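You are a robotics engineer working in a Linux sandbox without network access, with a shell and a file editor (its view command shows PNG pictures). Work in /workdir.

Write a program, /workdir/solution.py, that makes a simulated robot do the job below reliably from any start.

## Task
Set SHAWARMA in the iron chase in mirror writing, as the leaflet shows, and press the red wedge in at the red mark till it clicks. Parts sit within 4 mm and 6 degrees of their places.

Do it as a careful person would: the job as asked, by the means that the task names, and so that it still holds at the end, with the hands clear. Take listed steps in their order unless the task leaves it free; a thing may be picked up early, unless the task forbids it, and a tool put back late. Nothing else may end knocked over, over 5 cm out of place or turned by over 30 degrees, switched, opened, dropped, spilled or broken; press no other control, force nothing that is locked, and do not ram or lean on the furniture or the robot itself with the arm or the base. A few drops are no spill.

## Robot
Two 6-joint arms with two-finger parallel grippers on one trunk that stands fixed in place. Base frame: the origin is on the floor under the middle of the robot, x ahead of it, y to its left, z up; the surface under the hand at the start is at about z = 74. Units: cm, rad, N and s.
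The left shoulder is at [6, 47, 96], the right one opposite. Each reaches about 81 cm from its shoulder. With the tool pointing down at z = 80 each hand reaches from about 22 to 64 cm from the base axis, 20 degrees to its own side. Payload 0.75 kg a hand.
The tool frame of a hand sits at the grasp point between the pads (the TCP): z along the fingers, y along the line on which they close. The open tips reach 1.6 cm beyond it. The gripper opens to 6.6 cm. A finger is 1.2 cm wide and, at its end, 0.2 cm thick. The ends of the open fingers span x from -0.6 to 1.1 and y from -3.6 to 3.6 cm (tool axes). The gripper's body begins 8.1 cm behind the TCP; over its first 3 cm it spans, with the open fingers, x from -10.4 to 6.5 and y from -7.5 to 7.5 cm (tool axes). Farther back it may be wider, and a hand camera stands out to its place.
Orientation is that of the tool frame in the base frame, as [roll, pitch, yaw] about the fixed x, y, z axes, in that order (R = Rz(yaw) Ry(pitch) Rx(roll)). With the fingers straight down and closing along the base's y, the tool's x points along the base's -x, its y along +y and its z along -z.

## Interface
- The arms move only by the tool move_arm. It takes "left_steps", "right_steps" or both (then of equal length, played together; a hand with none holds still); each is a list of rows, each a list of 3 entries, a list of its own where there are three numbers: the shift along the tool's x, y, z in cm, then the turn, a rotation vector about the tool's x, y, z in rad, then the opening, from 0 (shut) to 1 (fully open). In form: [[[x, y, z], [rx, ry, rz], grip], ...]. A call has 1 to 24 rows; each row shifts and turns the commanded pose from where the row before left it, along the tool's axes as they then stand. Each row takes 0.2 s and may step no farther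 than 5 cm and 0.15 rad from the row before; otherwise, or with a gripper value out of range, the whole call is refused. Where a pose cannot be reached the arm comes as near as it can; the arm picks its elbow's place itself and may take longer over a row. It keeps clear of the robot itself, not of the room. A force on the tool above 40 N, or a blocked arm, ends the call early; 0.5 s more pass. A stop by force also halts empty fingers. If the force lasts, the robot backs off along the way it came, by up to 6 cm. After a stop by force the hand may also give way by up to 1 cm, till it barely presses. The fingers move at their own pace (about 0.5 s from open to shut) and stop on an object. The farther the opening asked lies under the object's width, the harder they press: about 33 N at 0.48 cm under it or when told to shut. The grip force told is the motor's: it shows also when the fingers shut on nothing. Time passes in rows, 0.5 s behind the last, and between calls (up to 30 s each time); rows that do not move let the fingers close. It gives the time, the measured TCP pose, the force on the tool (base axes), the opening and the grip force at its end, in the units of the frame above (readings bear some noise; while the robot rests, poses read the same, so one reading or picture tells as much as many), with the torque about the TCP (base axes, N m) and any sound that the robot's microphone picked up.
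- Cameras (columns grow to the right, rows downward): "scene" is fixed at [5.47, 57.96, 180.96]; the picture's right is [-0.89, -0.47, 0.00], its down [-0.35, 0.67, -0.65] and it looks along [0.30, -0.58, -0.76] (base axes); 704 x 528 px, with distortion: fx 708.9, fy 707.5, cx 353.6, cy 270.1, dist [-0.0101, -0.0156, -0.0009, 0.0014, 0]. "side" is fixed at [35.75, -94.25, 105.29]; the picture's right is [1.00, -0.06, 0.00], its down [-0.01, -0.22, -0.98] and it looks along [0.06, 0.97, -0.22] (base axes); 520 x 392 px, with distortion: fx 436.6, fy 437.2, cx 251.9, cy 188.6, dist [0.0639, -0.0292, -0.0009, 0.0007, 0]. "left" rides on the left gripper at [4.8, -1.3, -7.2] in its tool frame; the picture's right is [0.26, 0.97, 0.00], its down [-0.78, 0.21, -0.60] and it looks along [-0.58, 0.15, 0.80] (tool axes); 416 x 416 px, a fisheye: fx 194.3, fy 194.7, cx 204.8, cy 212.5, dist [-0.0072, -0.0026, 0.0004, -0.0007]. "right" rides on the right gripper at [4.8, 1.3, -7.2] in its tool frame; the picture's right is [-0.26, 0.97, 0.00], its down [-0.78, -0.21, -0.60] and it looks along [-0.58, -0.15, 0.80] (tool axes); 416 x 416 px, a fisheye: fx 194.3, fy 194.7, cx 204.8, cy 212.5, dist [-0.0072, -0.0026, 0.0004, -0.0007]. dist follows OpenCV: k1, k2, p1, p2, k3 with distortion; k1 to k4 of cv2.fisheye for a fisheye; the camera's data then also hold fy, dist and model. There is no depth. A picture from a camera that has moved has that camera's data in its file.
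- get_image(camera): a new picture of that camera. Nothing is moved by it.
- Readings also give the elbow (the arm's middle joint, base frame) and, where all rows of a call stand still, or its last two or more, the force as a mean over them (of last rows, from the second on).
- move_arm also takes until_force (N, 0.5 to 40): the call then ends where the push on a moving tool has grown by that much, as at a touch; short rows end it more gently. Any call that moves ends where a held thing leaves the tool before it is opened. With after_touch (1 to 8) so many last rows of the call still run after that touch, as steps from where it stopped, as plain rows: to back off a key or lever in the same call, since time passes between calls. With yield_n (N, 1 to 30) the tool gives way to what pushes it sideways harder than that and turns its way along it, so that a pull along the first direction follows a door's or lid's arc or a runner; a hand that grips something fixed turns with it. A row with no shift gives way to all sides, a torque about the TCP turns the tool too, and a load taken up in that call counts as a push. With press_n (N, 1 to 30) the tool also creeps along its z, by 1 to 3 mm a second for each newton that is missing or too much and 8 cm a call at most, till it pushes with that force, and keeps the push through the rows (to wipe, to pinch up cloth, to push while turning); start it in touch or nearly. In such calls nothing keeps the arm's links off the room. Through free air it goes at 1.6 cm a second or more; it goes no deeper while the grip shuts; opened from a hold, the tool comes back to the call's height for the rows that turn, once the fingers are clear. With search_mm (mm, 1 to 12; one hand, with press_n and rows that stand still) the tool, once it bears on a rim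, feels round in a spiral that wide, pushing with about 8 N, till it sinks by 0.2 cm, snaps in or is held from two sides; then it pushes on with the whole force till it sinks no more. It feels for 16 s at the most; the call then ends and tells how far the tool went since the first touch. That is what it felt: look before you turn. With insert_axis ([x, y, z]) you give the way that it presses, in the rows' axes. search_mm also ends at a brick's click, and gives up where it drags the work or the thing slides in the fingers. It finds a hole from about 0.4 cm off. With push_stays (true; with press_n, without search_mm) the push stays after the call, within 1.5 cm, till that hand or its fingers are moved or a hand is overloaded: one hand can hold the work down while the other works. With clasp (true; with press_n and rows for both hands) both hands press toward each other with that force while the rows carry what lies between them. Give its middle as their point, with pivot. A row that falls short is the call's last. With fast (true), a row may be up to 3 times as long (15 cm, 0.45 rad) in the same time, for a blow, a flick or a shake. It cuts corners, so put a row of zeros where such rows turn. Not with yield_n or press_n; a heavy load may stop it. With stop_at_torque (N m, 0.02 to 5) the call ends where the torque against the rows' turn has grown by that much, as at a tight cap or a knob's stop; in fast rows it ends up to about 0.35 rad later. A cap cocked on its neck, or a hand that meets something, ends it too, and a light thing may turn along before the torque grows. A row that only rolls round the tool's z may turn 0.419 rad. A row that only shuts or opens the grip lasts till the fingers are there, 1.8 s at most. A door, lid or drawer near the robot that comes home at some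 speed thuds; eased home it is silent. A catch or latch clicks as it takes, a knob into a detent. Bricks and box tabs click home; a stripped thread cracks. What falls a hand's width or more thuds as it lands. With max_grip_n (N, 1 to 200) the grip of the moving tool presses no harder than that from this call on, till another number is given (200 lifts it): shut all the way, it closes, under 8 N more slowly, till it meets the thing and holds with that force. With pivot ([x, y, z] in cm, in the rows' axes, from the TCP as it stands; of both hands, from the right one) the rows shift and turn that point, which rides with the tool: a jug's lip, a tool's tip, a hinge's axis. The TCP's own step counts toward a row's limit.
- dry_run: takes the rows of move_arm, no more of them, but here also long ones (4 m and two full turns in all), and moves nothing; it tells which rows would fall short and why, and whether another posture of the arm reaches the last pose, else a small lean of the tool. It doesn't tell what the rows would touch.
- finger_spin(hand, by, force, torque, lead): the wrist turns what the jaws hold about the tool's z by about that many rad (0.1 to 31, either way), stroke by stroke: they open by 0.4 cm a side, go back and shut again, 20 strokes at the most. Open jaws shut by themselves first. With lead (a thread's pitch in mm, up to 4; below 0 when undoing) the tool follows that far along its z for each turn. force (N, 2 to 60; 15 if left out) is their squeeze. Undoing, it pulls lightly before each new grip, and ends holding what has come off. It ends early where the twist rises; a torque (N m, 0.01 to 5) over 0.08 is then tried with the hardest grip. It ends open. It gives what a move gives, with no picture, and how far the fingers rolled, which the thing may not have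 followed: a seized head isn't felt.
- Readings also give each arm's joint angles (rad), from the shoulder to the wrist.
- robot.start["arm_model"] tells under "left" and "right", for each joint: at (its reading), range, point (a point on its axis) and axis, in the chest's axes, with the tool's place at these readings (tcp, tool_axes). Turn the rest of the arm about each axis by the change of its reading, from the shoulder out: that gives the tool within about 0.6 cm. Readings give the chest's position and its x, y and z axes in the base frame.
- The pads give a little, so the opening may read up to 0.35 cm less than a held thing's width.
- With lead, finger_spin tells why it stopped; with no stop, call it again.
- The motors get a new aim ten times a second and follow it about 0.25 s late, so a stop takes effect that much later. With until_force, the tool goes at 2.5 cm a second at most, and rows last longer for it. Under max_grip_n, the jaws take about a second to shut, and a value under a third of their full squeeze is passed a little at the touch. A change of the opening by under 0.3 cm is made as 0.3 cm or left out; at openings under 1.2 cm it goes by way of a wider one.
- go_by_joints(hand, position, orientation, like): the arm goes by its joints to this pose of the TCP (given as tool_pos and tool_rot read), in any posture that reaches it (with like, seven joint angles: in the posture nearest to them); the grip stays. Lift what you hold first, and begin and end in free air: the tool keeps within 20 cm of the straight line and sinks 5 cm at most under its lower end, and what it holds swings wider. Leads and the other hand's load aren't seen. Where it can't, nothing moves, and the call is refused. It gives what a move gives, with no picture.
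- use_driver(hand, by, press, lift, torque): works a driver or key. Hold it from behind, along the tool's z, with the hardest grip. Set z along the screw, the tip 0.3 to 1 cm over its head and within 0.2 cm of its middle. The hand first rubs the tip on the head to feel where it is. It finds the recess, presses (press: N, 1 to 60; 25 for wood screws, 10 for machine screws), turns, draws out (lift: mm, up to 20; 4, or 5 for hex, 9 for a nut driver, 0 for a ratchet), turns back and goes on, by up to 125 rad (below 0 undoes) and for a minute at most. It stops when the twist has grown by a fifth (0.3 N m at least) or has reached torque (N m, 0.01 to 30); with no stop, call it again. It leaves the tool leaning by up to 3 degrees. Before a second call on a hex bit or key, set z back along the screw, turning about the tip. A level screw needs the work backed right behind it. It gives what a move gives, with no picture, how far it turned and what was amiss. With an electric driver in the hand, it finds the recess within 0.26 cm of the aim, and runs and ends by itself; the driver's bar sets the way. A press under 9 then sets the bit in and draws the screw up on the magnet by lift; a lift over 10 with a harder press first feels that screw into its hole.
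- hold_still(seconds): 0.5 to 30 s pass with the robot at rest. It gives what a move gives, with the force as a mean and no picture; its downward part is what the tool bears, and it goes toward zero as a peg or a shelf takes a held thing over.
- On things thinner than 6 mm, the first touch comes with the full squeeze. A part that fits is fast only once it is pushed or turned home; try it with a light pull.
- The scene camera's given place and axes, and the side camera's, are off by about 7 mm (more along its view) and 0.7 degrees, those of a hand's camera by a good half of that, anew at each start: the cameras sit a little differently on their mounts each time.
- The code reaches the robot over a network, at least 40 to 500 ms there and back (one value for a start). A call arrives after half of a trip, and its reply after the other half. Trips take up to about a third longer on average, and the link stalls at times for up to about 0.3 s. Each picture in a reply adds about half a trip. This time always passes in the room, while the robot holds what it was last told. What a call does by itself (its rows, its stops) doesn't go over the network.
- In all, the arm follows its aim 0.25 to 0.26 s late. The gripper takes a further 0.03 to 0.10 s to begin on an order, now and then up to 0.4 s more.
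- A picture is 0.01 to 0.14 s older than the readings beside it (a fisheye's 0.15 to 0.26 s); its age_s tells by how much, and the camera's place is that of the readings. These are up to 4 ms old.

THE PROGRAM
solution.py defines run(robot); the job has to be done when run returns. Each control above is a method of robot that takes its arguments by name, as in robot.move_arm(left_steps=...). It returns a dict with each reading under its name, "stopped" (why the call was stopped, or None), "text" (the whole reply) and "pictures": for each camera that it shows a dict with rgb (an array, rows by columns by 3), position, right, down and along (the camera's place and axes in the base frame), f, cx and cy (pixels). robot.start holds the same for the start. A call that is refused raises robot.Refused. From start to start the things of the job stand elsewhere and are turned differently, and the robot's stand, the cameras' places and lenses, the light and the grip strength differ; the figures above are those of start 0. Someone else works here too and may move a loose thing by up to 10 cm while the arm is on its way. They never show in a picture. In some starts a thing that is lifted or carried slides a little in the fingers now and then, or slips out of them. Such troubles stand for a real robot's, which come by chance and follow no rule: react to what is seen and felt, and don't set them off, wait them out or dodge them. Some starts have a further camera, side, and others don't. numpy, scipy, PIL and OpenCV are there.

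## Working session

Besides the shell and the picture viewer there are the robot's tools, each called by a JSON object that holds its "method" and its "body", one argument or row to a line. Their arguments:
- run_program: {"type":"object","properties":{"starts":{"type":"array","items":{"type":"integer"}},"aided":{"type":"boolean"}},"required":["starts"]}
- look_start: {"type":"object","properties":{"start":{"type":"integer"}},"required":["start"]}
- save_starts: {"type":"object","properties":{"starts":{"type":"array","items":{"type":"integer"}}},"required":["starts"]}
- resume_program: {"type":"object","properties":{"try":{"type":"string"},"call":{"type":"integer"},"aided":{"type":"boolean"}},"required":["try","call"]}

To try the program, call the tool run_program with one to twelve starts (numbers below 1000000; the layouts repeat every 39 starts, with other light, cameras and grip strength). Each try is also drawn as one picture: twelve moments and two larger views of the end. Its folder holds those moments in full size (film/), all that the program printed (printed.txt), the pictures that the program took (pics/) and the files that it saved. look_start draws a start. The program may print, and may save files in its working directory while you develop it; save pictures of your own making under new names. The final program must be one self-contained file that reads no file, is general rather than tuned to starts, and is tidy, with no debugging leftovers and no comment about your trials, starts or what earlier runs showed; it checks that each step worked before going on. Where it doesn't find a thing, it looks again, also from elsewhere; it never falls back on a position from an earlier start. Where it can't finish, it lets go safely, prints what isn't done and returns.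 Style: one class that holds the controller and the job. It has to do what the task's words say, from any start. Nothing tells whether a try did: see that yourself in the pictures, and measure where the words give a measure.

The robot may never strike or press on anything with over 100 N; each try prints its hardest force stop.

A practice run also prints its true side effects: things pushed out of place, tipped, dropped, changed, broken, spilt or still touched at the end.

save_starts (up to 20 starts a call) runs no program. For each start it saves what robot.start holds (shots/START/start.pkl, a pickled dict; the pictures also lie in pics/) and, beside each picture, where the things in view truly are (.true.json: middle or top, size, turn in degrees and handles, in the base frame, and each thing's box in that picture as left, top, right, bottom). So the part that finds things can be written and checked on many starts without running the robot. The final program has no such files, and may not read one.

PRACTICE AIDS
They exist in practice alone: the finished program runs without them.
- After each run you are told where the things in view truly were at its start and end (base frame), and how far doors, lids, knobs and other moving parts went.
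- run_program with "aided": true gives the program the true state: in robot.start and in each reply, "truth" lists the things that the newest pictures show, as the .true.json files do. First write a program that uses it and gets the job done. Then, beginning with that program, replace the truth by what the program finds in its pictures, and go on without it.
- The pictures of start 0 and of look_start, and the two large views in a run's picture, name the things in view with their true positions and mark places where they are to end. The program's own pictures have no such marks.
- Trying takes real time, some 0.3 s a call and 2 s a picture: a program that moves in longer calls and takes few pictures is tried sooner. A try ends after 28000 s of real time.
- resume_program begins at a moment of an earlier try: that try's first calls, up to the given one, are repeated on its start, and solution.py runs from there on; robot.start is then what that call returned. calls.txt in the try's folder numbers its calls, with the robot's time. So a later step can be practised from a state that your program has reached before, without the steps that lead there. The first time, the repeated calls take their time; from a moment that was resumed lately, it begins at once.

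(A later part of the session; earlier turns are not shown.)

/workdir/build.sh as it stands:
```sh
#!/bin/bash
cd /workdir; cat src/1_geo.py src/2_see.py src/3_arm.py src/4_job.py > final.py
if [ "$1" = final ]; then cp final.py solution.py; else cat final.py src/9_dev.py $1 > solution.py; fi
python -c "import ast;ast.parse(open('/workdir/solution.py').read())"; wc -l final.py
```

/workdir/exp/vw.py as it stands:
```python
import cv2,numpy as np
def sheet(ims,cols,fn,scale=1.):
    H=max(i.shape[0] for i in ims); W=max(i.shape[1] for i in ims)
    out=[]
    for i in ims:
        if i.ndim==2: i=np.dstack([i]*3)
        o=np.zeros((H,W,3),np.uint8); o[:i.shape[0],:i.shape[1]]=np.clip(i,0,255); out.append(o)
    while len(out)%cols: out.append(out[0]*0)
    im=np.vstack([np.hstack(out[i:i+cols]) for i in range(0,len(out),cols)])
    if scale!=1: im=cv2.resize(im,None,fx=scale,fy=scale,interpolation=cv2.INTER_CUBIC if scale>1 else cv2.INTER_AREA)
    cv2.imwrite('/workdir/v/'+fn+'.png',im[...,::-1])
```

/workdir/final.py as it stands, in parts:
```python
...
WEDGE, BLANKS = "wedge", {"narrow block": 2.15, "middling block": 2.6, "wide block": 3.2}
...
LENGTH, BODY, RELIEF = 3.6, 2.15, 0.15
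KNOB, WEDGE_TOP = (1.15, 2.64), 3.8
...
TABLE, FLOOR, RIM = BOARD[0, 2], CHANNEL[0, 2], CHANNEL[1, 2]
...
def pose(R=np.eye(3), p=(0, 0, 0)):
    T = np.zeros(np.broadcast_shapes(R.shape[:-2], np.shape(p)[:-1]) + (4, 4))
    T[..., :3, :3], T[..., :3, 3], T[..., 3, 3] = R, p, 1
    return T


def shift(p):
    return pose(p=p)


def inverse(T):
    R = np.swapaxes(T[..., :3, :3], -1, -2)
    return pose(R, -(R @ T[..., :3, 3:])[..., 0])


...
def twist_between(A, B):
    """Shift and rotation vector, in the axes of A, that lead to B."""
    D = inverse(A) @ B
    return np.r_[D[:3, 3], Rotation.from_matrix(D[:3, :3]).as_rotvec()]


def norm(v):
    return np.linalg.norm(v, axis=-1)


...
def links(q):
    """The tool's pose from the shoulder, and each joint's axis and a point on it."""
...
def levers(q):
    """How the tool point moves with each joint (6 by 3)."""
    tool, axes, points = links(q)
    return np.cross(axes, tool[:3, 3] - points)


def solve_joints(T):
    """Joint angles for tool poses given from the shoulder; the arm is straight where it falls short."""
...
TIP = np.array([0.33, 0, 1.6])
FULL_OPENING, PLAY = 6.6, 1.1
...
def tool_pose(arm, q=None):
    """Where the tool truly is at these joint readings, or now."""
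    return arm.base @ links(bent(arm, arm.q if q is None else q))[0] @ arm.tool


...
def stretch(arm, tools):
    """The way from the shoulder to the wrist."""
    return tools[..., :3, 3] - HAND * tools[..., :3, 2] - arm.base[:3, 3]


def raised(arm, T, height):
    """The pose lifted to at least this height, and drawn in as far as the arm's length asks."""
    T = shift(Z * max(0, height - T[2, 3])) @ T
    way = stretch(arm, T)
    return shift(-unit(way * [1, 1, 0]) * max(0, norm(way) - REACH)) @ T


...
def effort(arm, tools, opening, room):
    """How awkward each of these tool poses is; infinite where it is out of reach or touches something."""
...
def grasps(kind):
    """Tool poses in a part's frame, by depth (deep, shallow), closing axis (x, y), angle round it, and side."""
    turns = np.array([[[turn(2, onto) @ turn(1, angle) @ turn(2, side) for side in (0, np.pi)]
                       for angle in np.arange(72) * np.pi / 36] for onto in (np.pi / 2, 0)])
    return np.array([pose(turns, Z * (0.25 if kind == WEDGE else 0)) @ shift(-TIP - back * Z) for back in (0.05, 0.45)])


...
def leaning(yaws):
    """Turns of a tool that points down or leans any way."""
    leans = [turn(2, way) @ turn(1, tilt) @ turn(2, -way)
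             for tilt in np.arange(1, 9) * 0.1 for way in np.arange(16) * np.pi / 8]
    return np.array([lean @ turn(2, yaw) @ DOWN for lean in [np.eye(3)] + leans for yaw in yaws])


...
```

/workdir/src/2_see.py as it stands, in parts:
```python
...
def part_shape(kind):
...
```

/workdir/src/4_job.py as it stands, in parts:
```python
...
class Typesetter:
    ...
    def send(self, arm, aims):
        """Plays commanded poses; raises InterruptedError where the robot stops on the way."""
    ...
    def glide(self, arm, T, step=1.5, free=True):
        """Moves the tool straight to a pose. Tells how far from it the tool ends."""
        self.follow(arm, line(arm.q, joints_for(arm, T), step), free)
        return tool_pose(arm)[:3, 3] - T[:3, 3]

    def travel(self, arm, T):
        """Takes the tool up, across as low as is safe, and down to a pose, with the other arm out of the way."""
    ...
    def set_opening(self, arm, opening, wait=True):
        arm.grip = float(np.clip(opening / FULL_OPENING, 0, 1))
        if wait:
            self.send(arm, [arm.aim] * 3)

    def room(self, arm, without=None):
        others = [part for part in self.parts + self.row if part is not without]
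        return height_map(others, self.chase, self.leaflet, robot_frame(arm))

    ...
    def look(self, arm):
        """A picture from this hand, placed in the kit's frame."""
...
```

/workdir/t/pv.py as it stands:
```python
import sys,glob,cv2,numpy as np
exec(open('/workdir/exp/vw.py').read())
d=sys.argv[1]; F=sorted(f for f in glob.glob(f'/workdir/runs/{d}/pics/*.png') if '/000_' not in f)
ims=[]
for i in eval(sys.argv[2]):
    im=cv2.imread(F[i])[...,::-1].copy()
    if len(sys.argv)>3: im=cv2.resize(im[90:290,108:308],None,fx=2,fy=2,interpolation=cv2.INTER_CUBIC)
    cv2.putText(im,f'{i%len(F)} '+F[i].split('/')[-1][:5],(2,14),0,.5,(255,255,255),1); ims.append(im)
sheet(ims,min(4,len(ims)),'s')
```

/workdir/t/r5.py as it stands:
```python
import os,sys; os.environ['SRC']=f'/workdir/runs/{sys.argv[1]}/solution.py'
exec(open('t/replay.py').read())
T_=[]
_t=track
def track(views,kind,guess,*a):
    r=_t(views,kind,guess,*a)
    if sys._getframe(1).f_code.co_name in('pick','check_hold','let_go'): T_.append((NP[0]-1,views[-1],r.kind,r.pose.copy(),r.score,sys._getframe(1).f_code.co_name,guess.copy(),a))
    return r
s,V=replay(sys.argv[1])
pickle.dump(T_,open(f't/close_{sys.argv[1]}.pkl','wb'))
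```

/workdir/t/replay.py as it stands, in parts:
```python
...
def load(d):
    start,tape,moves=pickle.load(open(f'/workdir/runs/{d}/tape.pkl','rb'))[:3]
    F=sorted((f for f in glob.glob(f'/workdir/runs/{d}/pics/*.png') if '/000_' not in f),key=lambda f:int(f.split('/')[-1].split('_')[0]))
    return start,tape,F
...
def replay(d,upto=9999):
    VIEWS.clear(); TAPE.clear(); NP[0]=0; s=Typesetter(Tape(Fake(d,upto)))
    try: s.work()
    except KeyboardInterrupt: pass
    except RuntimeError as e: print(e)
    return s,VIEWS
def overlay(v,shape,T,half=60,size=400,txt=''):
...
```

```bash
cd /workdir; grep -E "sweep|letgo|press|after|open|TEXT|time" runs/012_start5/log.txt | cut -c1-200; echo; tail -32 runs/012_start3/log.txt | grep "^\[" | cut -c1-200; grep -E "PLAN M" -A8 runs/012_start3/log.txt | cut -c1-200; grep sweep runs/012_start3/log.txt; echo;  grep "^\[" runs/012_start0/log.txt | grep -v "reg \|insert None" | cut -c1-190
```

```text
[42|13]   letgo at [  0.01 -10.38   2.72] [-1.3  5.   2.9] -> S@[ -0.01 -10.32   2.34] yaw-91 t0 s0.96 seat [ -0.   -10.36   2.27] chase [0.   0.01]
[72|21]   letgo at [ -4.06 -20.07   1.21] [-4.5 -6.   0.6] -> H@[ -4.08 -20.05   1.11] yaw1 t0 s0.96 seat [-0.   -8.16  2.27] chase [0.   0.01]
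[87|25]   letgo at [ 0.03 -8.18  2.39] [ 5.1  6.1 -0.2] -> H@[ 0.01 -8.14  2.34] yaw-90 t0 s0.98 seat [ 0.   -8.15  2.27] chase [0.   0.02]
[108|31]   letgo at [-10.03   6.13   1.12] [-2.7  6.9 -0.3] -> A@[-10.03   6.12   1.11] yaw90 t0 s0.96 seat [ 0.   -5.65  2.27] chase [0.   0.02]
[126|35]   letgo at [-0.04 -5.67  2.49] [ 3.6  6.3 -1.4] -> A@[-0.03 -5.62  2.34] yaw-90 t0 s0.98 seat [ 0.   -5.64  2.27] chase [0.   0.03]
[145|39]   letgo at [ 0.   -2.66  2.55] [ 2.1 -0.9  0.8] -> W@[-0.   -2.59  2.36] yaw-90 t0 s0.97 seat [ 0.   -2.63  2.27] chase [0.01 0.04]
[168|45]   letgo at [-0.03  0.3   2.36] [ 7.   9.8 -0.1] -> A@[-0.02  0.36  2.34] yaw-90 t0 s0.97 seat [0.01 0.39 2.27] chase [0.01 0.06]
[183|49]   letgo at [-0.05  2.71  2.72] [-3.2 -2.5 -3.3] -> R@[-0.01  2.91  2.34] yaw-90 t0 s0.95 seat [0.01 2.78 2.27] chase [0.01 0.05]
[201|53]   letgo at [-10.12   6.03   1.15] [ 4.3 -4.8  2.6] -> M@[-10.1    6.     1.14] yaw30 t0 s0.94 seat [0.01 5.38 2.27] chase [0.01 0.05]
[218|57]   letgo at [0.04 5.33 2.44] [-6.3  9.5 -1.1] -> M@[0.07 5.37 2.35] yaw-90 t0 s0.95 seat [0.01 5.38 2.27] chase [0.01 0.05]
[233|61]   letgo at [0.04 8.12 2.38] [-0.7  2.7  0.2] -> A@[-0.02  8.15  2.32] yaw-90 t0 s0.97 seat [0.02 8.19 2.27] chase [0.01 0.06]
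[249|65]   letgo at [-0.04 10.55  2.35] [ 2.9  5.2 -0.9] -> wedge@[-0.03 10.56  2.31] yaw-90 t0 s0.92 seat [ 0.01 10.55  2.27] chase [0.01 0.05]
[257|66] TEXT ['heard: snap']
[257|66] press 8 [-0.   -0.21 -0.15] [-0.65 -0.44 -0.05] [-1.86, 2.55, 10.8] [-0.   -0.26 -0.97] 47.257021974144074
[257|66] ['stopped', 'text', 'time', 'left_tool_pos', 'left_tool_rot', 'left_ft_force', 'left_mean force', 'left_torque', 'left_opening', 'left_grasp_force', 'left_joint angles', 'left_elbow', 'right_
[258|66] after [ 0.01 -0.22 -0.15] [-2.2  3.2 11.4]
[259|66] open [ 0.19 -0.33 -0.36] [ 2.2 -2.6  3.6]

[159|41] END cpu 11 real 222
[144|37] PLAN M M@[ -2.93 -19.13   1.08] yaw142 t0 s0.94 left axis 1 tilt 30 reach 54.6   0.1s
[151|39]  pick None M@[ -2.95 -19.13   1.15] yaw141 t0 s0.90 moved [-0.02 -0.   -0.  ] miss [-0.08  0.08 -0.09] 3.51
[154|40]  FAIL check_hold the M has slipped M@[-0.15  6.55  5.46] yaw-90 t7 s0.61 NF [(3.51, array([-1.8,  3.5, -1.6]))]
[154|40]  FAIL insert the M has slipped M@[-0.15  6.55  5.46] yaw-90 t7 s0.61 NF [(3.51, array([-1.8,  3.5, -1.6]))]
[159|41]  FAIL check_hold the M has slipped M@[-10.22 -18.72   3.95] yaw90 t5 s0.62 NF [(3.51, array([ 5.3, -9.5, -1.3]))]
[159|41] Traceback (most recent call last):
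  File "solution.py", line 1189, in set_part
    return self.insert(step.arm, step.spin)
           ~~~~~~~~~~~^^^^^^^^^^^^^^^^^^^^^

[25|9] SURVEY leaflet [22.33 -5.33] 0.08 kit [array([54.75, -7.95, 75.38]), array([52.42, -7.53, 75.2 ])] 
[25|9] PLAN S S@[-11.62  25.44   1.08] yaw-65 t0 s0.95 left axis 1 tilt 0 reach 47.7 rest [-16.16  13.71   2.73] 0.1s
[32|11]  pick None S@[-11.6   25.42   1.16] yaw-66 t0 s0.97 moved [ 0.02 -0.02 -0.  ] miss [ 0.03 -0.01  0.12] 3.49
[34|12]   hold [-0.14 -0.    0.    0.   -0.03 -0.  ] 0.96 at [-15.87  14.01   4.16] [ 7.1 -8.9 -0.2]
[39|13]   letgo at [-15.95  14.08   1.35] [-7.   7.8 -0.7] -> S@[-15.91  14.     1.09] yaw-120 t0 s0.97 seat [  0.   -10.37   2.27] chase [0. 0.]
[39|13] PLAN S S@[-15.91  14.     1.08] yaw-120 t0 s0.97 right axis 1 tilt 20 reach 54.2   0.0s
[48|15]  pick None S@[-15.99  14.07   1.16] yaw-120 t4 s0.98 NF moved [-0.08  0.07 -0.  ] miss [ 0.03  0.08 -0.01] 3.49
[51|16]   hold [ 0.05  0.   -0.08 -0.    0.03 -0.  ] 0.89 at [ 0.13 -9.48  5.45] [-0.3  0.  -0.9]
[58|17]   letgo at [ -0.12 -10.31   2.43] [ 6.1  4.4 -1.1] -> S@[ -0.07 -10.4    2.38] yaw-90 t0 s0.96 seat [ -0.01 -10.39   2.27] chase [-0.   -0.02]
[58|17] PLAN H H@[-18.33 -13.31   1.08] yaw9 t0 s0.92 right axis 1 tilt 10 reach 35.2   0.0s
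[65|19]  pick None H@[-18.38 -13.32   1.1 ] yaw9 t0 s0.94 moved [-0.05 -0.01 -0.  ] miss [-0.05  0.1  -0.08] 3.49
[69|20]   hold [-0.04  0.    0.06 -0.   -0.01 -0.  ] 0.97 at [-0.07 -7.51  5.7 ] [-10.4  -5.8  -2.7]
[75|21]   letgo at [-0.03 -8.24  2.37] [7.  5.4 0.6] -> H@[-0.02 -8.18  2.33] yaw90 t0 s0.96 seat [-0.   -8.2   2.27] chase [-0.01 -0.03]
[75|21] PLAN A A@[-7.2  13.92  1.08] yaw-34 t0 s0.96 left axis 1 tilt 10 reach 55.1 rest [-16.02  13.97   2.76] 0.1s
[84|23]  pick None A@[-7.23 13.91  1.1 ] yaw-34 t0 s0.98 moved [-0.03 -0.01  0.  ] miss [-0.09 -0.01  0.05] 3.49
[87|24]   hold [ 0.22  0.   -0.1   0.   -0.03 -0.  ] 0.93 at [-16.3   13.87   3.87] [ 8.3 -8.4 -1.5]
[92|25]   letgo at [-16.25  13.83   1.05] [-6.5  6.8 -0.6] -> A@[-16.11  13.97   1.07] yaw-121 t0 s0.97 seat [-0.   -5.7   2.27] chase [-0.01 -0.03]
[92|25] PLAN A A@[-13.62   5.4    1.08] yaw-97 t0 s0.96 right axis 1 tilt 15 reach 50.5   0.0s
[102|27]  pick None A@[-13.61   5.45   1.12] yaw-97 t0 s0.96 moved [0.01 0.04 0.  ] miss [-0.11  0.13  0.06] 3.49
[104|28]   hold [ 0.19  0.   -0.08  0.   -0.   -0.  ] 0.96 at [-0.13 -5.21  5.3 ] [ 6.2  3.5 -0.1]
[110|29]   letgo at [-0.05 -5.75  2.38] [ 8.5  6.9 -0.6] -> A@[-0.06 -5.7   2.32] yaw-91 t0 s0.95 seat [ 0.   -5.7   2.27] chase [-0.   -0.03]
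[110|29] PLAN W W@[ 9.37 -4.59  1.08] yaw-0 t0 s0.93 right axis 1 tilt 30 reach 56.8 rest [-12.   -17.11   2.34] 0.1s
[119|31]  pick None W@[ 9.3  -4.64  1.19] yaw-0 t0 s0.98 moved [-0.07 -0.05  0.  ] miss [0.03 0.01 0.  ] 3.49
[123|32]   hold [ 0.06 -0.    0.17  0.   -0.03 -0.  ] 0.94 at [-11.89 -15.84   4.08] [ 3.5  1.3 -3.5]
[128|33]   letgo at [-11.92 -15.79   1.17] [ 1.6  0.1 -1.3] -> W@[-11.9  -15.74   1.17] yaw90 t0 s0.93 seat [-0.   -2.7   2.27] chase [-0.   -0.03]
[128|33] PLAN W W@[-11.9  -15.74   1.08] yaw90 t0 s0.93 right axis 1 tilt 20 reach 46.7   0.0s
[136|35]  pick None W@[-12.03 -15.83   1.14] yaw90 t0 s0.92 moved [-0.13 -0.09 -0.  ] miss [ 0.03 -0.06 -0.04] 3.49
[139|36]   hold [ 0.07  0.    0.11 -0.   -0.02  0.  ] 0.98 at [-0.01 -1.98  5.81] [ 7.4  4.7 -0.5]
[145|37]   letgo at [-0.02 -2.71  2.79] [14.3  8.5 -1.6] -> W@[-0.02 -2.63  2.37] yaw-91 t0 s0.97 seat [-0.01 -2.69  2.27] chase [-0.01 -0.02]
[145|37] PLAN A A@[-16.11  13.97   1.08] yaw-121 t0 s0.97 right axis 1 tilt 25 reach 52.4   0.0s
[153|39]  pick None A@[-16.17  13.9    1.07] yaw-121 t0 s0.96 moved [-0.06 -0.07  0.  ] miss [-0.05 -0.06  0.22] 3.49
[156|40]   hold [-0.27  0.   -0.34 -0.    0.02 -0.  ] 0.88 at [-0.22  1.32  5.14] [-7.5 -4.4 -2.6]
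[162|41]   letgo at [-0.11  0.31  2.51] [-8.9 -4.  -2.1] -> A@[-0.04  0.32  2.35] yaw-90 t0 s0.95 seat [-0.01  0.31  2.27] chase [-0.01 -0.02]
[162|41] PLAN R R@[ -3.02 -33.23  -0.12] yaw-125 t0 s0.90 right axis 1 tilt 25 reach 38.2   0.0s
[171|43]  pick None R@[ -2.9  -33.21   0.05] yaw-126 t0 s0.93 moved [0.12 0.02 0.  ] miss [ 0.14  0.01 -0.2 ] 3.49
[174|44]   hold [ 0.05  0.    0.51 -0.   -0.01 -0.  ] 0.97 at [-0.08  3.42  6.11] [11.2  7.5 -0.6]
[176|44]   sweep [ 0.25 -0.    0.83] -> [0.03 0.08 0.29] z 3.02 [12.4  7.6  1. ] reach 57.1
[182|45]   letgo at [-0.42  2.57  3.51] [-10.9  -4.4  -0.9] -> R@[-0.28  2.91  3.21] yaw-88 t12 s0.90 NF seat [-0.01  2.73  2.27] chase [-0.01 -0.  ]
[182|45]  FAIL insert the R does not sit well R@[-0.28  2.91  3.21] yaw-88 t12 s0.90 NF [(6.58, array([ 1.9,  1.3, -1.4]))]
[186|46]  notice gone [] new ['R@[-0.26  3.1   2.56] yaw-88 t17 s0.94 NF']
[194|48] EXAMINE R@[-0.26  3.1   2.56] yaw-88 t17 s0.94 NF -> ['R@[-0.36  2.92  2.85] yaw-87 t19 s0.94 NF X']
[194|48] Traceback (most recent call last):
[194|48] END cpu 14 real 254
```

```bash
cd /workdir; python t/r5.py 012_start3 2>&1 | tail -1; sed -i 's/    except RuntimeError as e: print(e)/    except (RuntimeError,InterruptedError) as e: print(e)/' t/replay.py; python t/r5.py 012_start3; python t/r5.py 012_start0; cat > t/r7.py <<'E'
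exec(open('t/replay.py').read())
ims=[]
for run,idx in zip(sys.argv[1::2],sys.argv[2::2]):
  for i,v,k,T,sc,who,g,a in pickle.load(open(f't/close_{run}.pkl','rb')):
    if i in eval(idx): ims.append(overlay(v,part_shape(k),T,half=60,size=400,txt=f'{i} {sc:.2f}'))
sheet(ims,4,'s')
E
sed -i "s/in('pick','check_hold','let_go')/in('pick','check_hold','let_go','spot')/" t/r5.py;  python t/r5.py 012_start3; python t/r5.py 012_start0; python t/r7.py 012_start3 "[38,39,40,41]" 012_start0 "[40,43,44,45]"
```

```text
InterruptedError: the M has slipped
While setting the M: the M has slipped
the M has slipped
While setting the R: the R does not sit well
no grasp reaches the R
While setting the M: the M has slipped
the M has slipped
While setting the R: the R does not sit well
no grasp reaches the R
```

View /workdir/v/s.png

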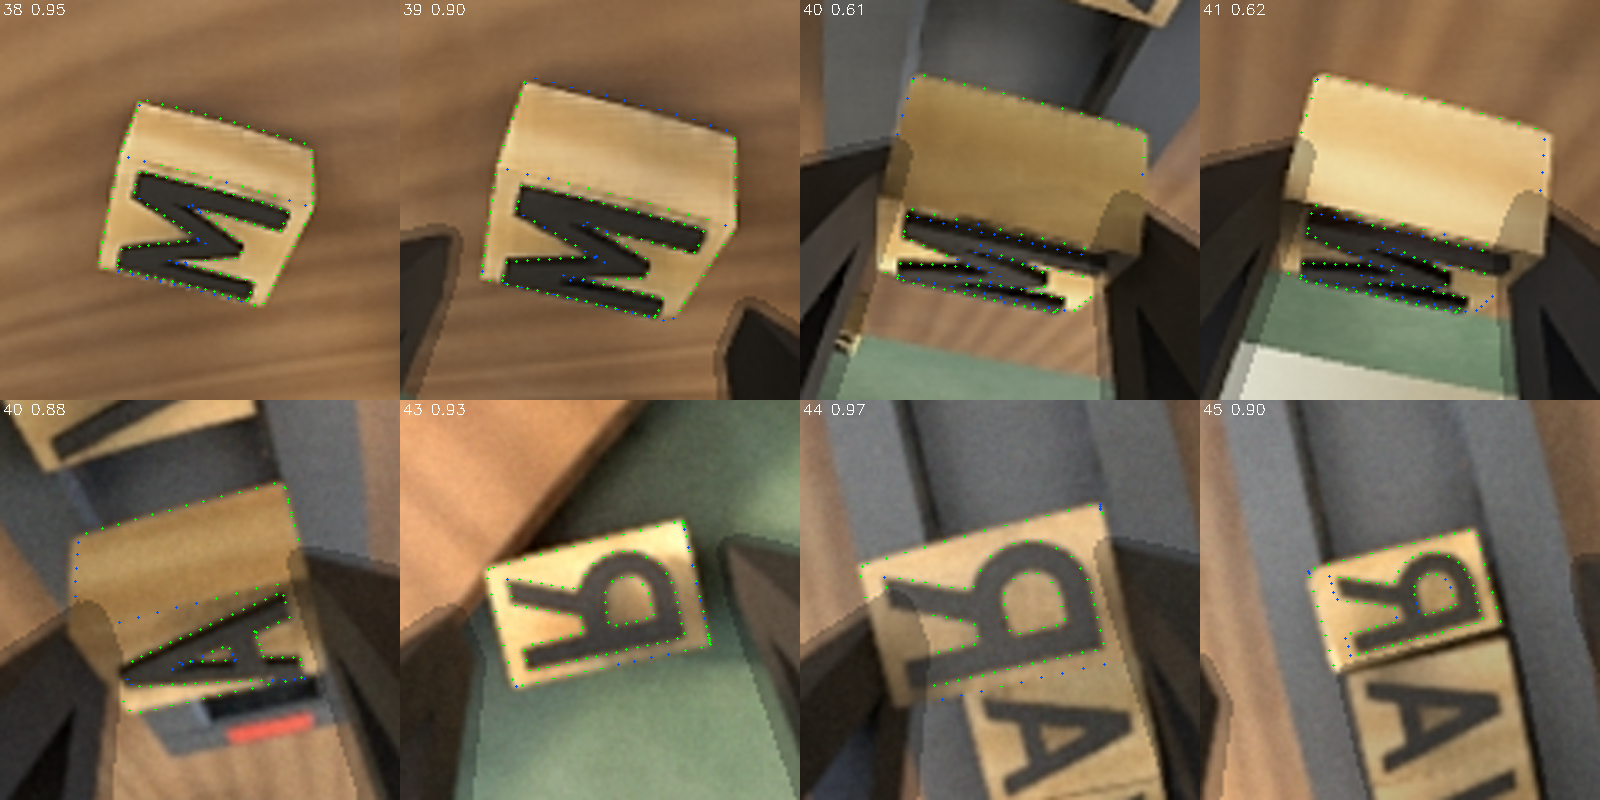

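```bash
cd /workdir; cat > /tmp/pre.py <<'E'
self=s
wedge = self.row[-1]
tools = shift(Z * (BODY / 2 - 0.15)) @ wedge.pose @ grasps(WEDGE)[0, 1]
costs = np.array([effort(arm, tools, KNOB[1] + PLAY, self.room(arm, without=wedge)) for arm in self.arms])
hand, angle, side = np.unravel_index(costs.argmin(), costs.shape)
arm, tool = self.arms[hand], tools[angle, side]
self.set_opening(arm, KNOB[1] + 2 * PLAY, wait=False)
self.travel(arm, raised(arm, shift(3 * Z) @ tool, 0))
def truth(tag):
    m=self.reply.get(arm.name + "_mean force"); h=self.reply['text'].partition('heard:')[2]
    r=self.robot.get_image(camera=arm.name); print(tag,(tool_pose(arm) - tool)[:3, 3],tool[:3,:3]@twist_between(tool,tool_pose(arm))[3:]*57.3,m,arm.opening,h,[(t['centre'],t['yaw'],t['tilt'],t['foot_top_z']) for t in r['truth'] if 'wedge' in t['name']]); return h
self.look(arm); truth('above')
self.glide(arm, tool, 1.0, free=False)
self.set_opening(arm, 0); truth('shut')
E
cat /tmp/pre.py - > /tmp/c.py <<'E'
resting, push = solve_joints(inverse(arm.shoulder) @ arm.aim), -levers(arm.q)[:, 2] * 0.01 / np.array([100, 157, 200, 40, 40, 20])
for force in range(4, 30, 3):
    self.send(arm, [arm.shoulder @ links(resting + force * push)[0]] * 3)
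    if truth(force): break
E
python t/mkresume.py 010_start3 395 /tmp/c.py
```

```text
1241 final.py
```

{"method": "resume_program", "body": {
  "try": "010_start3",
  "call": 395,
  "aided": true
}}

```text
start 3: the program ran to its end; ended at 798 s after 13 calls; force stops 0; side effects: ty wedge is still touched; picture: runs/013_start3/film.png
truly, at the start (base frame, cm): letter s block middle [28.4, 7.8, 76.3], turned 126.0 degrees; letter h block middle [31.6, 33.0, 76.3], turned -28.0 degrees; letter a block middle [53.3, -9.9, 76.3], turned -84.0 degrees; letter w block middle [41.8, 31.0, 76.3], turned -110.0 degrees; letter a block middle [52.5, 16.7, 76.3], turned 149.0 degrees; letter r block middle [57.4, -14.5, 76.3], turned 110.0 degrees; letter m block middle [40.6, -7.1, 76.3], turned 142.0 degrees; letter a block middle [54.0, 7.9, 76.3], turned 4.0 degrees; red wedge middle [52.3, -16.4, 77.1], turned -152.0 degrees; letter e block middle [30.5, 12.0, 76.3], turned -85.0 degrees; iron chase middle [43.5, 12.0, 76.3], turned -90.0 degrees; type kit board middle [40.5, 12.0, 74.6], turned -90.0 degrees; letter n block middle [48.0, 38.0, 76.3], turned -97.0 degrees; type leaflet middle [69.3, 13.7, 87.3], turned -91.0 degrees
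truly, at the end (base frame, cm): letter s block middle [43.6, 1.6, 77.5], turned -90.0 degrees; letter h block middle [43.5, 3.8, 77.5], turned 90.0 degrees; letter a block middle [43.5, 20.1, 77.5], turned -90.0 degrees; letter w block middle [43.6, 9.3, 77.5], turned -90.0 degrees; letter a block middle [43.6, 6.3, 77.5], turned -90.0 degrees; letter r block middle [43.6, 14.7, 77.5], turned -90.0 degrees; letter m block middle [43.6, 17.3, 77.5], turned -90.0 degrees; letter a block middle [43.6, 12.3, 77.5], turned -90.0 degrees; red wedge middle [43.6, 22.5, 78.3], turned 90.0 degrees; iron chase middle [43.5, 12.0, 76.3], turned -90.0 degrees; type kit board middle [40.5, 12.0, 74.6], turned -90.0 degrees; letter n block middle [48.0, 38.0, 76.3], turned -97.0 degrees; letter e block middle [30.5, 12.0, 76.3], turned -85.0 degrees; type leaflet middle [69.3, 13.7, 87.3], turned -91.0 degrees
above [-0.08 -0.03  3.25] [-0.09 -0.07  0.33] None 4.81  [([43.5, 22.5, 78.4], 90.0, 0, [76.5, 80.3])]
shut [0.12 0.09 0.14] [ 0.02 -0.46  0.26] [1.95, -0.25, 0.59] 2.71  [([43.6, 22.5, 78.4], 90.0, 2, [76.5, 80.4])]
4 [0.09 0.08 0.13] [ 0.01 -0.47 -0.14] [3.87, -1.33, 1.67] 2.71  [([43.6, 22.5, 78.4], 90.0, 2, [76.5, 80.4])]
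7 [0.08 0.1  0.09] [-0.04 -0.59 -0.11] [10.03, -5.17, 9.45] 2.71  [([43.5, 22.5, 78.4], 90.0, 2, [76.4, 80.4])]
10 [0.04 0.11 0.03] [ 0.26 -0.68 -0.03] [7.71, -3.07, 7.61] 2.71  snap [([43.6, 22.5, 78.3], 90.0, 1, [76.4, 80.2])]
```

```bash
cd /workdir; python - <<'E'
import pickle
st,T,M=pickle.load(open('runs/010_start3/tape.pkl','rb'))
for i in range(394,417):
    n,r=T[i]
    print(i+1,n,r.get('left_tool_pos'),r.get('left_opening'),r.get('left_grasp_force'),r.get('left_torque'),[(t['centre'],t['tilt'],t['foot_top_z']) for t in r.get('truth',[]) if 'wedge' in t['name']])
E
python t/pv.py 013_start3 "[0,1,3,4]" z
```

```text
395 get_image None None None None [([43.5, 22.5, 78.4], 0, [76.5, 80.3])]
396 move_arm [43.58, 22.57, 83.3] 4.81 0.0 [-0.06, -0.21, 0.05] [([43.5, 22.5, 78.4], 0, [76.5, 80.3])]
397 get_image None None None None [([43.5, 22.5, 78.4], 0, [76.5, 80.3])]
398 move_arm [43.53, 22.51, 80.17] 4.81 0.0 [-0.02, -0.25, 0.06] [([43.5, 22.5, 78.4], 0, [76.5, 80.3])]
399 move_arm [43.49, 22.52, 80.16] 3.49 23.1 [0.07, 0.3, -0.05] [([43.6, 22.5, 78.4], 3, [76.5, 80.4])]
400 move_arm [43.41, 22.58, 80.13] 3.49 22.9 [-0.14, -0.27, 0.07] [([43.5, 22.5, 78.4], 2, [76.5, 80.4])]
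401 move_arm [43.4, 22.59, 80.11] 3.49 23.0 [-0.03, -0.02, 0.04] [([43.5, 22.5, 78.4], 2, [76.5, 80.4])]
402 move_arm [43.39, 22.65, 80.05] 3.49 22.8 [-0.21, -0.39, 0.1] [([43.5, 22.6, 78.4], 3, [76.5, 80.4])]
403 move_arm [43.39, 22.66, 80.03] 3.51 23.1 [0.14, 0.17, -0.08] [([43.5, 22.6, 78.4], 3, [76.5, 80.4])]
404 move_arm [43.39, 22.67, 80.0] 3.51 23.2 [0.07, 0.04, -0.02] [([43.5, 22.6, 78.4], 3, [76.4, 80.4])]
405 move_arm [43.41, 22.74, 79.92] 3.51 23.1 [0.02, 0.14, 0.0] [([43.5, 22.6, 78.4], 6, [76.4, 80.4])]
406 move_arm [43.41, 22.77, 79.87] 3.51 22.6 [0.12, 0.14, -0.13] [([43.5, 22.7, 78.4], 7, [76.4, 80.4])]
407 move_arm [43.36, 22.82, 79.8] 3.51 23.3 [-0.11, -0.45, 0.02] [([43.4, 22.7, 78.4], 10, [76.4, 80.4])]
408 move_arm [43.35, 22.84, 79.78] 3.51 23.0 [-0.16, -0.29, 0.02] [([43.4, 22.7, 78.4], 10, [76.4, 80.4])]
409 move_arm [43.35, 22.86, 79.73] 3.51 22.9 [-0.05, 0.18, -0.03] [([43.4, 22.7, 78.4], 11, [76.4, 80.4])]
410 move_arm [43.32, 22.91, 79.61] 3.51 23.1 [0.07, 0.1, -0.11] [([43.4, 22.7, 78.4], 12, [76.3, 80.4])]
411 move_arm [43.33, 22.93, 79.52] 3.51 23.1 [-0.08, -0.22, -0.13] [([43.4, 22.8, 78.4], 12, [76.3, 80.4])]
412 move_arm [43.32, 22.96, 79.49] 3.51 23.0 [-0.17, -0.07, 0.0] [([43.4, 22.8, 78.4], 13, [76.3, 80.4])]
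413 move_arm [43.34, 22.96, 79.54] 3.51 22.8 [-0.02, -0.34, -0.08] [([43.4, 22.8, 78.4], 13, [76.4, 80.5])]
414 move_arm [43.37, 22.99, 79.57] 4.81 0.0 [0.04, 0.33, -0.05] [([43.4, 22.5, 78.4], 0, [76.5, 80.3])]
415 move_arm [43.57, 22.5, 83.33] 4.81 0.0 [0.18, 0.28, -0.04] [([43.4, 22.5, 78.4], 0, [76.5, 80.3])]
416 get_image None None None None [([43.4, 22.5, 78.4], 0, [76.5, 80.3])]
417 move_arm [30.81, 50.77, 97.77] 4.81 0.0 [0.05, 0.29, -0.05] [([43.4, 22.5, 78.4], 0, [76.5, 80.3])]
```

View /workdir/v/s.png

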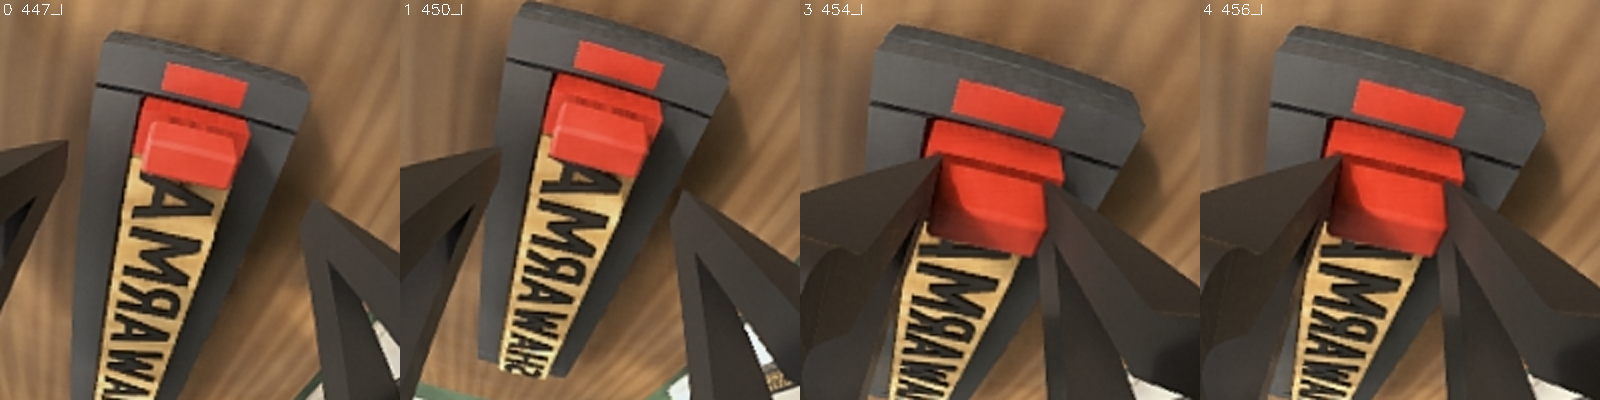

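```bash
cd /workdir; cat > /tmp/c.py <<'E'
self=s
wedge = self.row[-1]
top = wedge.pose[:3, 3] * [1, 1, 0] + Z * (FLOOR + WEDGE_TOP)
tools = pose(leaning([0, np.pi]), top + np.array([0.2,0.15,0])) @ shift(-TIP)
costs = np.array([effort(arm, tools, 0, self.room(arm, without=wedge)) for arm in self.arms]); costs[0]=np.inf
hand, i = np.unravel_index(costs.argmin(), costs.shape)
arm, tool = self.arms[hand], tools[i]; print(costs.min(), tool[:3,2], norm(stretch(arm,tool)))
self.set_opening(arm, 0, wait=False)
self.travel(arm, raised(arm, shift(2 * Z) @ tool, 0))
def truth(tag):
    m=self.reply.get(arm.name + "_mean force"); h=self.reply['text'].partition('heard:')[2]
    r=self.reply; print(tag,(tool_pose(arm) - tool)[:3, 3],m,h,[(t['centre'],t['tilt']) for t in r['truth'] if 'wedge' in t['name']]); return h
self.look(arm); truth('above')
self.glide(arm, tool, 0.5, free=False); truth('on'); self.look(arm)
resting, push = solve_joints(inverse(arm.shoulder) @ arm.aim), -levers(arm.q)[:, 2] * 0.01 / np.array([100, 157, 200, 40, 40, 20])
for force in range(4, 24, 2):
    self.send(arm, [arm.shoulder @ links(resting + force * push)[0]] * 3)
    if truth(force): break
self.look(arm)
E
python t/mkresume.py 010_start3 395 /tmp/c.py
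```

```text
1241 final.py
```

{"method": "resume_program", "body": {
  "try": "010_start3",
  "call": 395,
  "aided": true
}}

```text
start 3: the program ran to its end; ended at 803 s after 12 calls; force stops 0; side effects: ty wedge is still touched; picture: runs/014_start3/film.png
truly, at the start (base frame, cm): letter s block middle [28.4, 7.8, 76.3], turned 126.0 degrees; letter h block middle [31.6, 33.0, 76.3], turned -28.0 degrees; letter a block middle [53.3, -9.9, 76.3], turned -84.0 degrees; letter w block middle [41.8, 31.0, 76.3], turned -110.0 degrees; letter a block middle [52.5, 16.7, 76.3], turned 149.0 degrees; letter r block middle [57.4, -14.5, 76.3], turned 110.0 degrees; letter m block middle [40.6, -7.1, 76.3], turned 142.0 degrees; letter a block middle [54.0, 7.9, 76.3], turned 4.0 degrees; red wedge middle [52.3, -16.4, 77.1], turned -152.0 degrees; letter e block middle [30.5, 12.0, 76.3], turned -85.0 degrees; iron chase middle [43.5, 12.0, 76.3], turned -90.0 degrees; type kit board middle [40.5, 12.0, 74.6], turned -90.0 degrees; letter n block middle [48.0, 38.0, 76.3], turned -97.0 degrees; type leaflet middle [69.3, 13.7, 87.3], turned -91.0 degrees
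truly, at the end (base frame, cm): letter s block middle [43.6, 1.6, 77.5], turned -90.0 degrees; letter h block middle [43.5, 3.8, 77.5], turned 90.0 degrees; letter a block middle [43.5, 20.1, 77.5], turned -90.0 degrees; letter w block middle [43.6, 9.3, 77.5], turned -90.0 degrees; letter a block middle [43.6, 6.3, 77.5], turned -90.0 degrees; letter r block middle [43.5, 14.7, 77.5], turned -90.0 degrees; letter m block middle [43.5, 17.3, 77.5], turned -90.0 degrees; letter a block middle [43.6, 12.3, 77.5], turned -90.0 degrees; red wedge middle [43.5, 22.5, 78.3], turned 90.0 degrees; iron chase middle [43.5, 12.0, 76.3], turned -90.0 degrees; type kit board middle [40.5, 12.0, 74.6], turned -90.0 degrees; letter n block middle [48.0, 38.0, 76.3], turned -97.0 degrees; letter e block middle [30.5, 12.0, 76.3], turned -85.0 degrees; type leaflet middle [69.3, 13.7, 87.3], turned -91.0 degrees
inf [ 0.  0. -1.] 45.55716009760415
above [-0.28  0.07  1.94] None  [([43.5, 22.5, 78.4], 0)]
on [0.07 0.03 0.2 ] None  [([43.5, 22.5, 78.4], 0)]
4 [0.07 0.05 0.18] [0.11, 0.04, 3.3]  [([43.5, 22.5, 78.4], 0)]
6 [0.07 0.04 0.17] [-1.45, 1.78, 5.33]  [([43.5, 22.5, 78.4], 0)]
8 [0.03 0.07 0.16] [-1.34, 1.86, 8.52]  [([43.5, 22.5, 78.4], 1)]
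10 [0.06 0.05 0.14] [6.15, -2.9, 12.43]  [([43.5, 22.5, 78.4], 0)]
12 [0.05 0.07 0.13] [0.29, 1.42, 13.98]  [([43.5, 22.5, 78.4], 1)]
14 [0.07 0.15 0.06] [4.83, -1.03, 15.4]  snap [([43.5, 22.5, 78.3], 1)]
```

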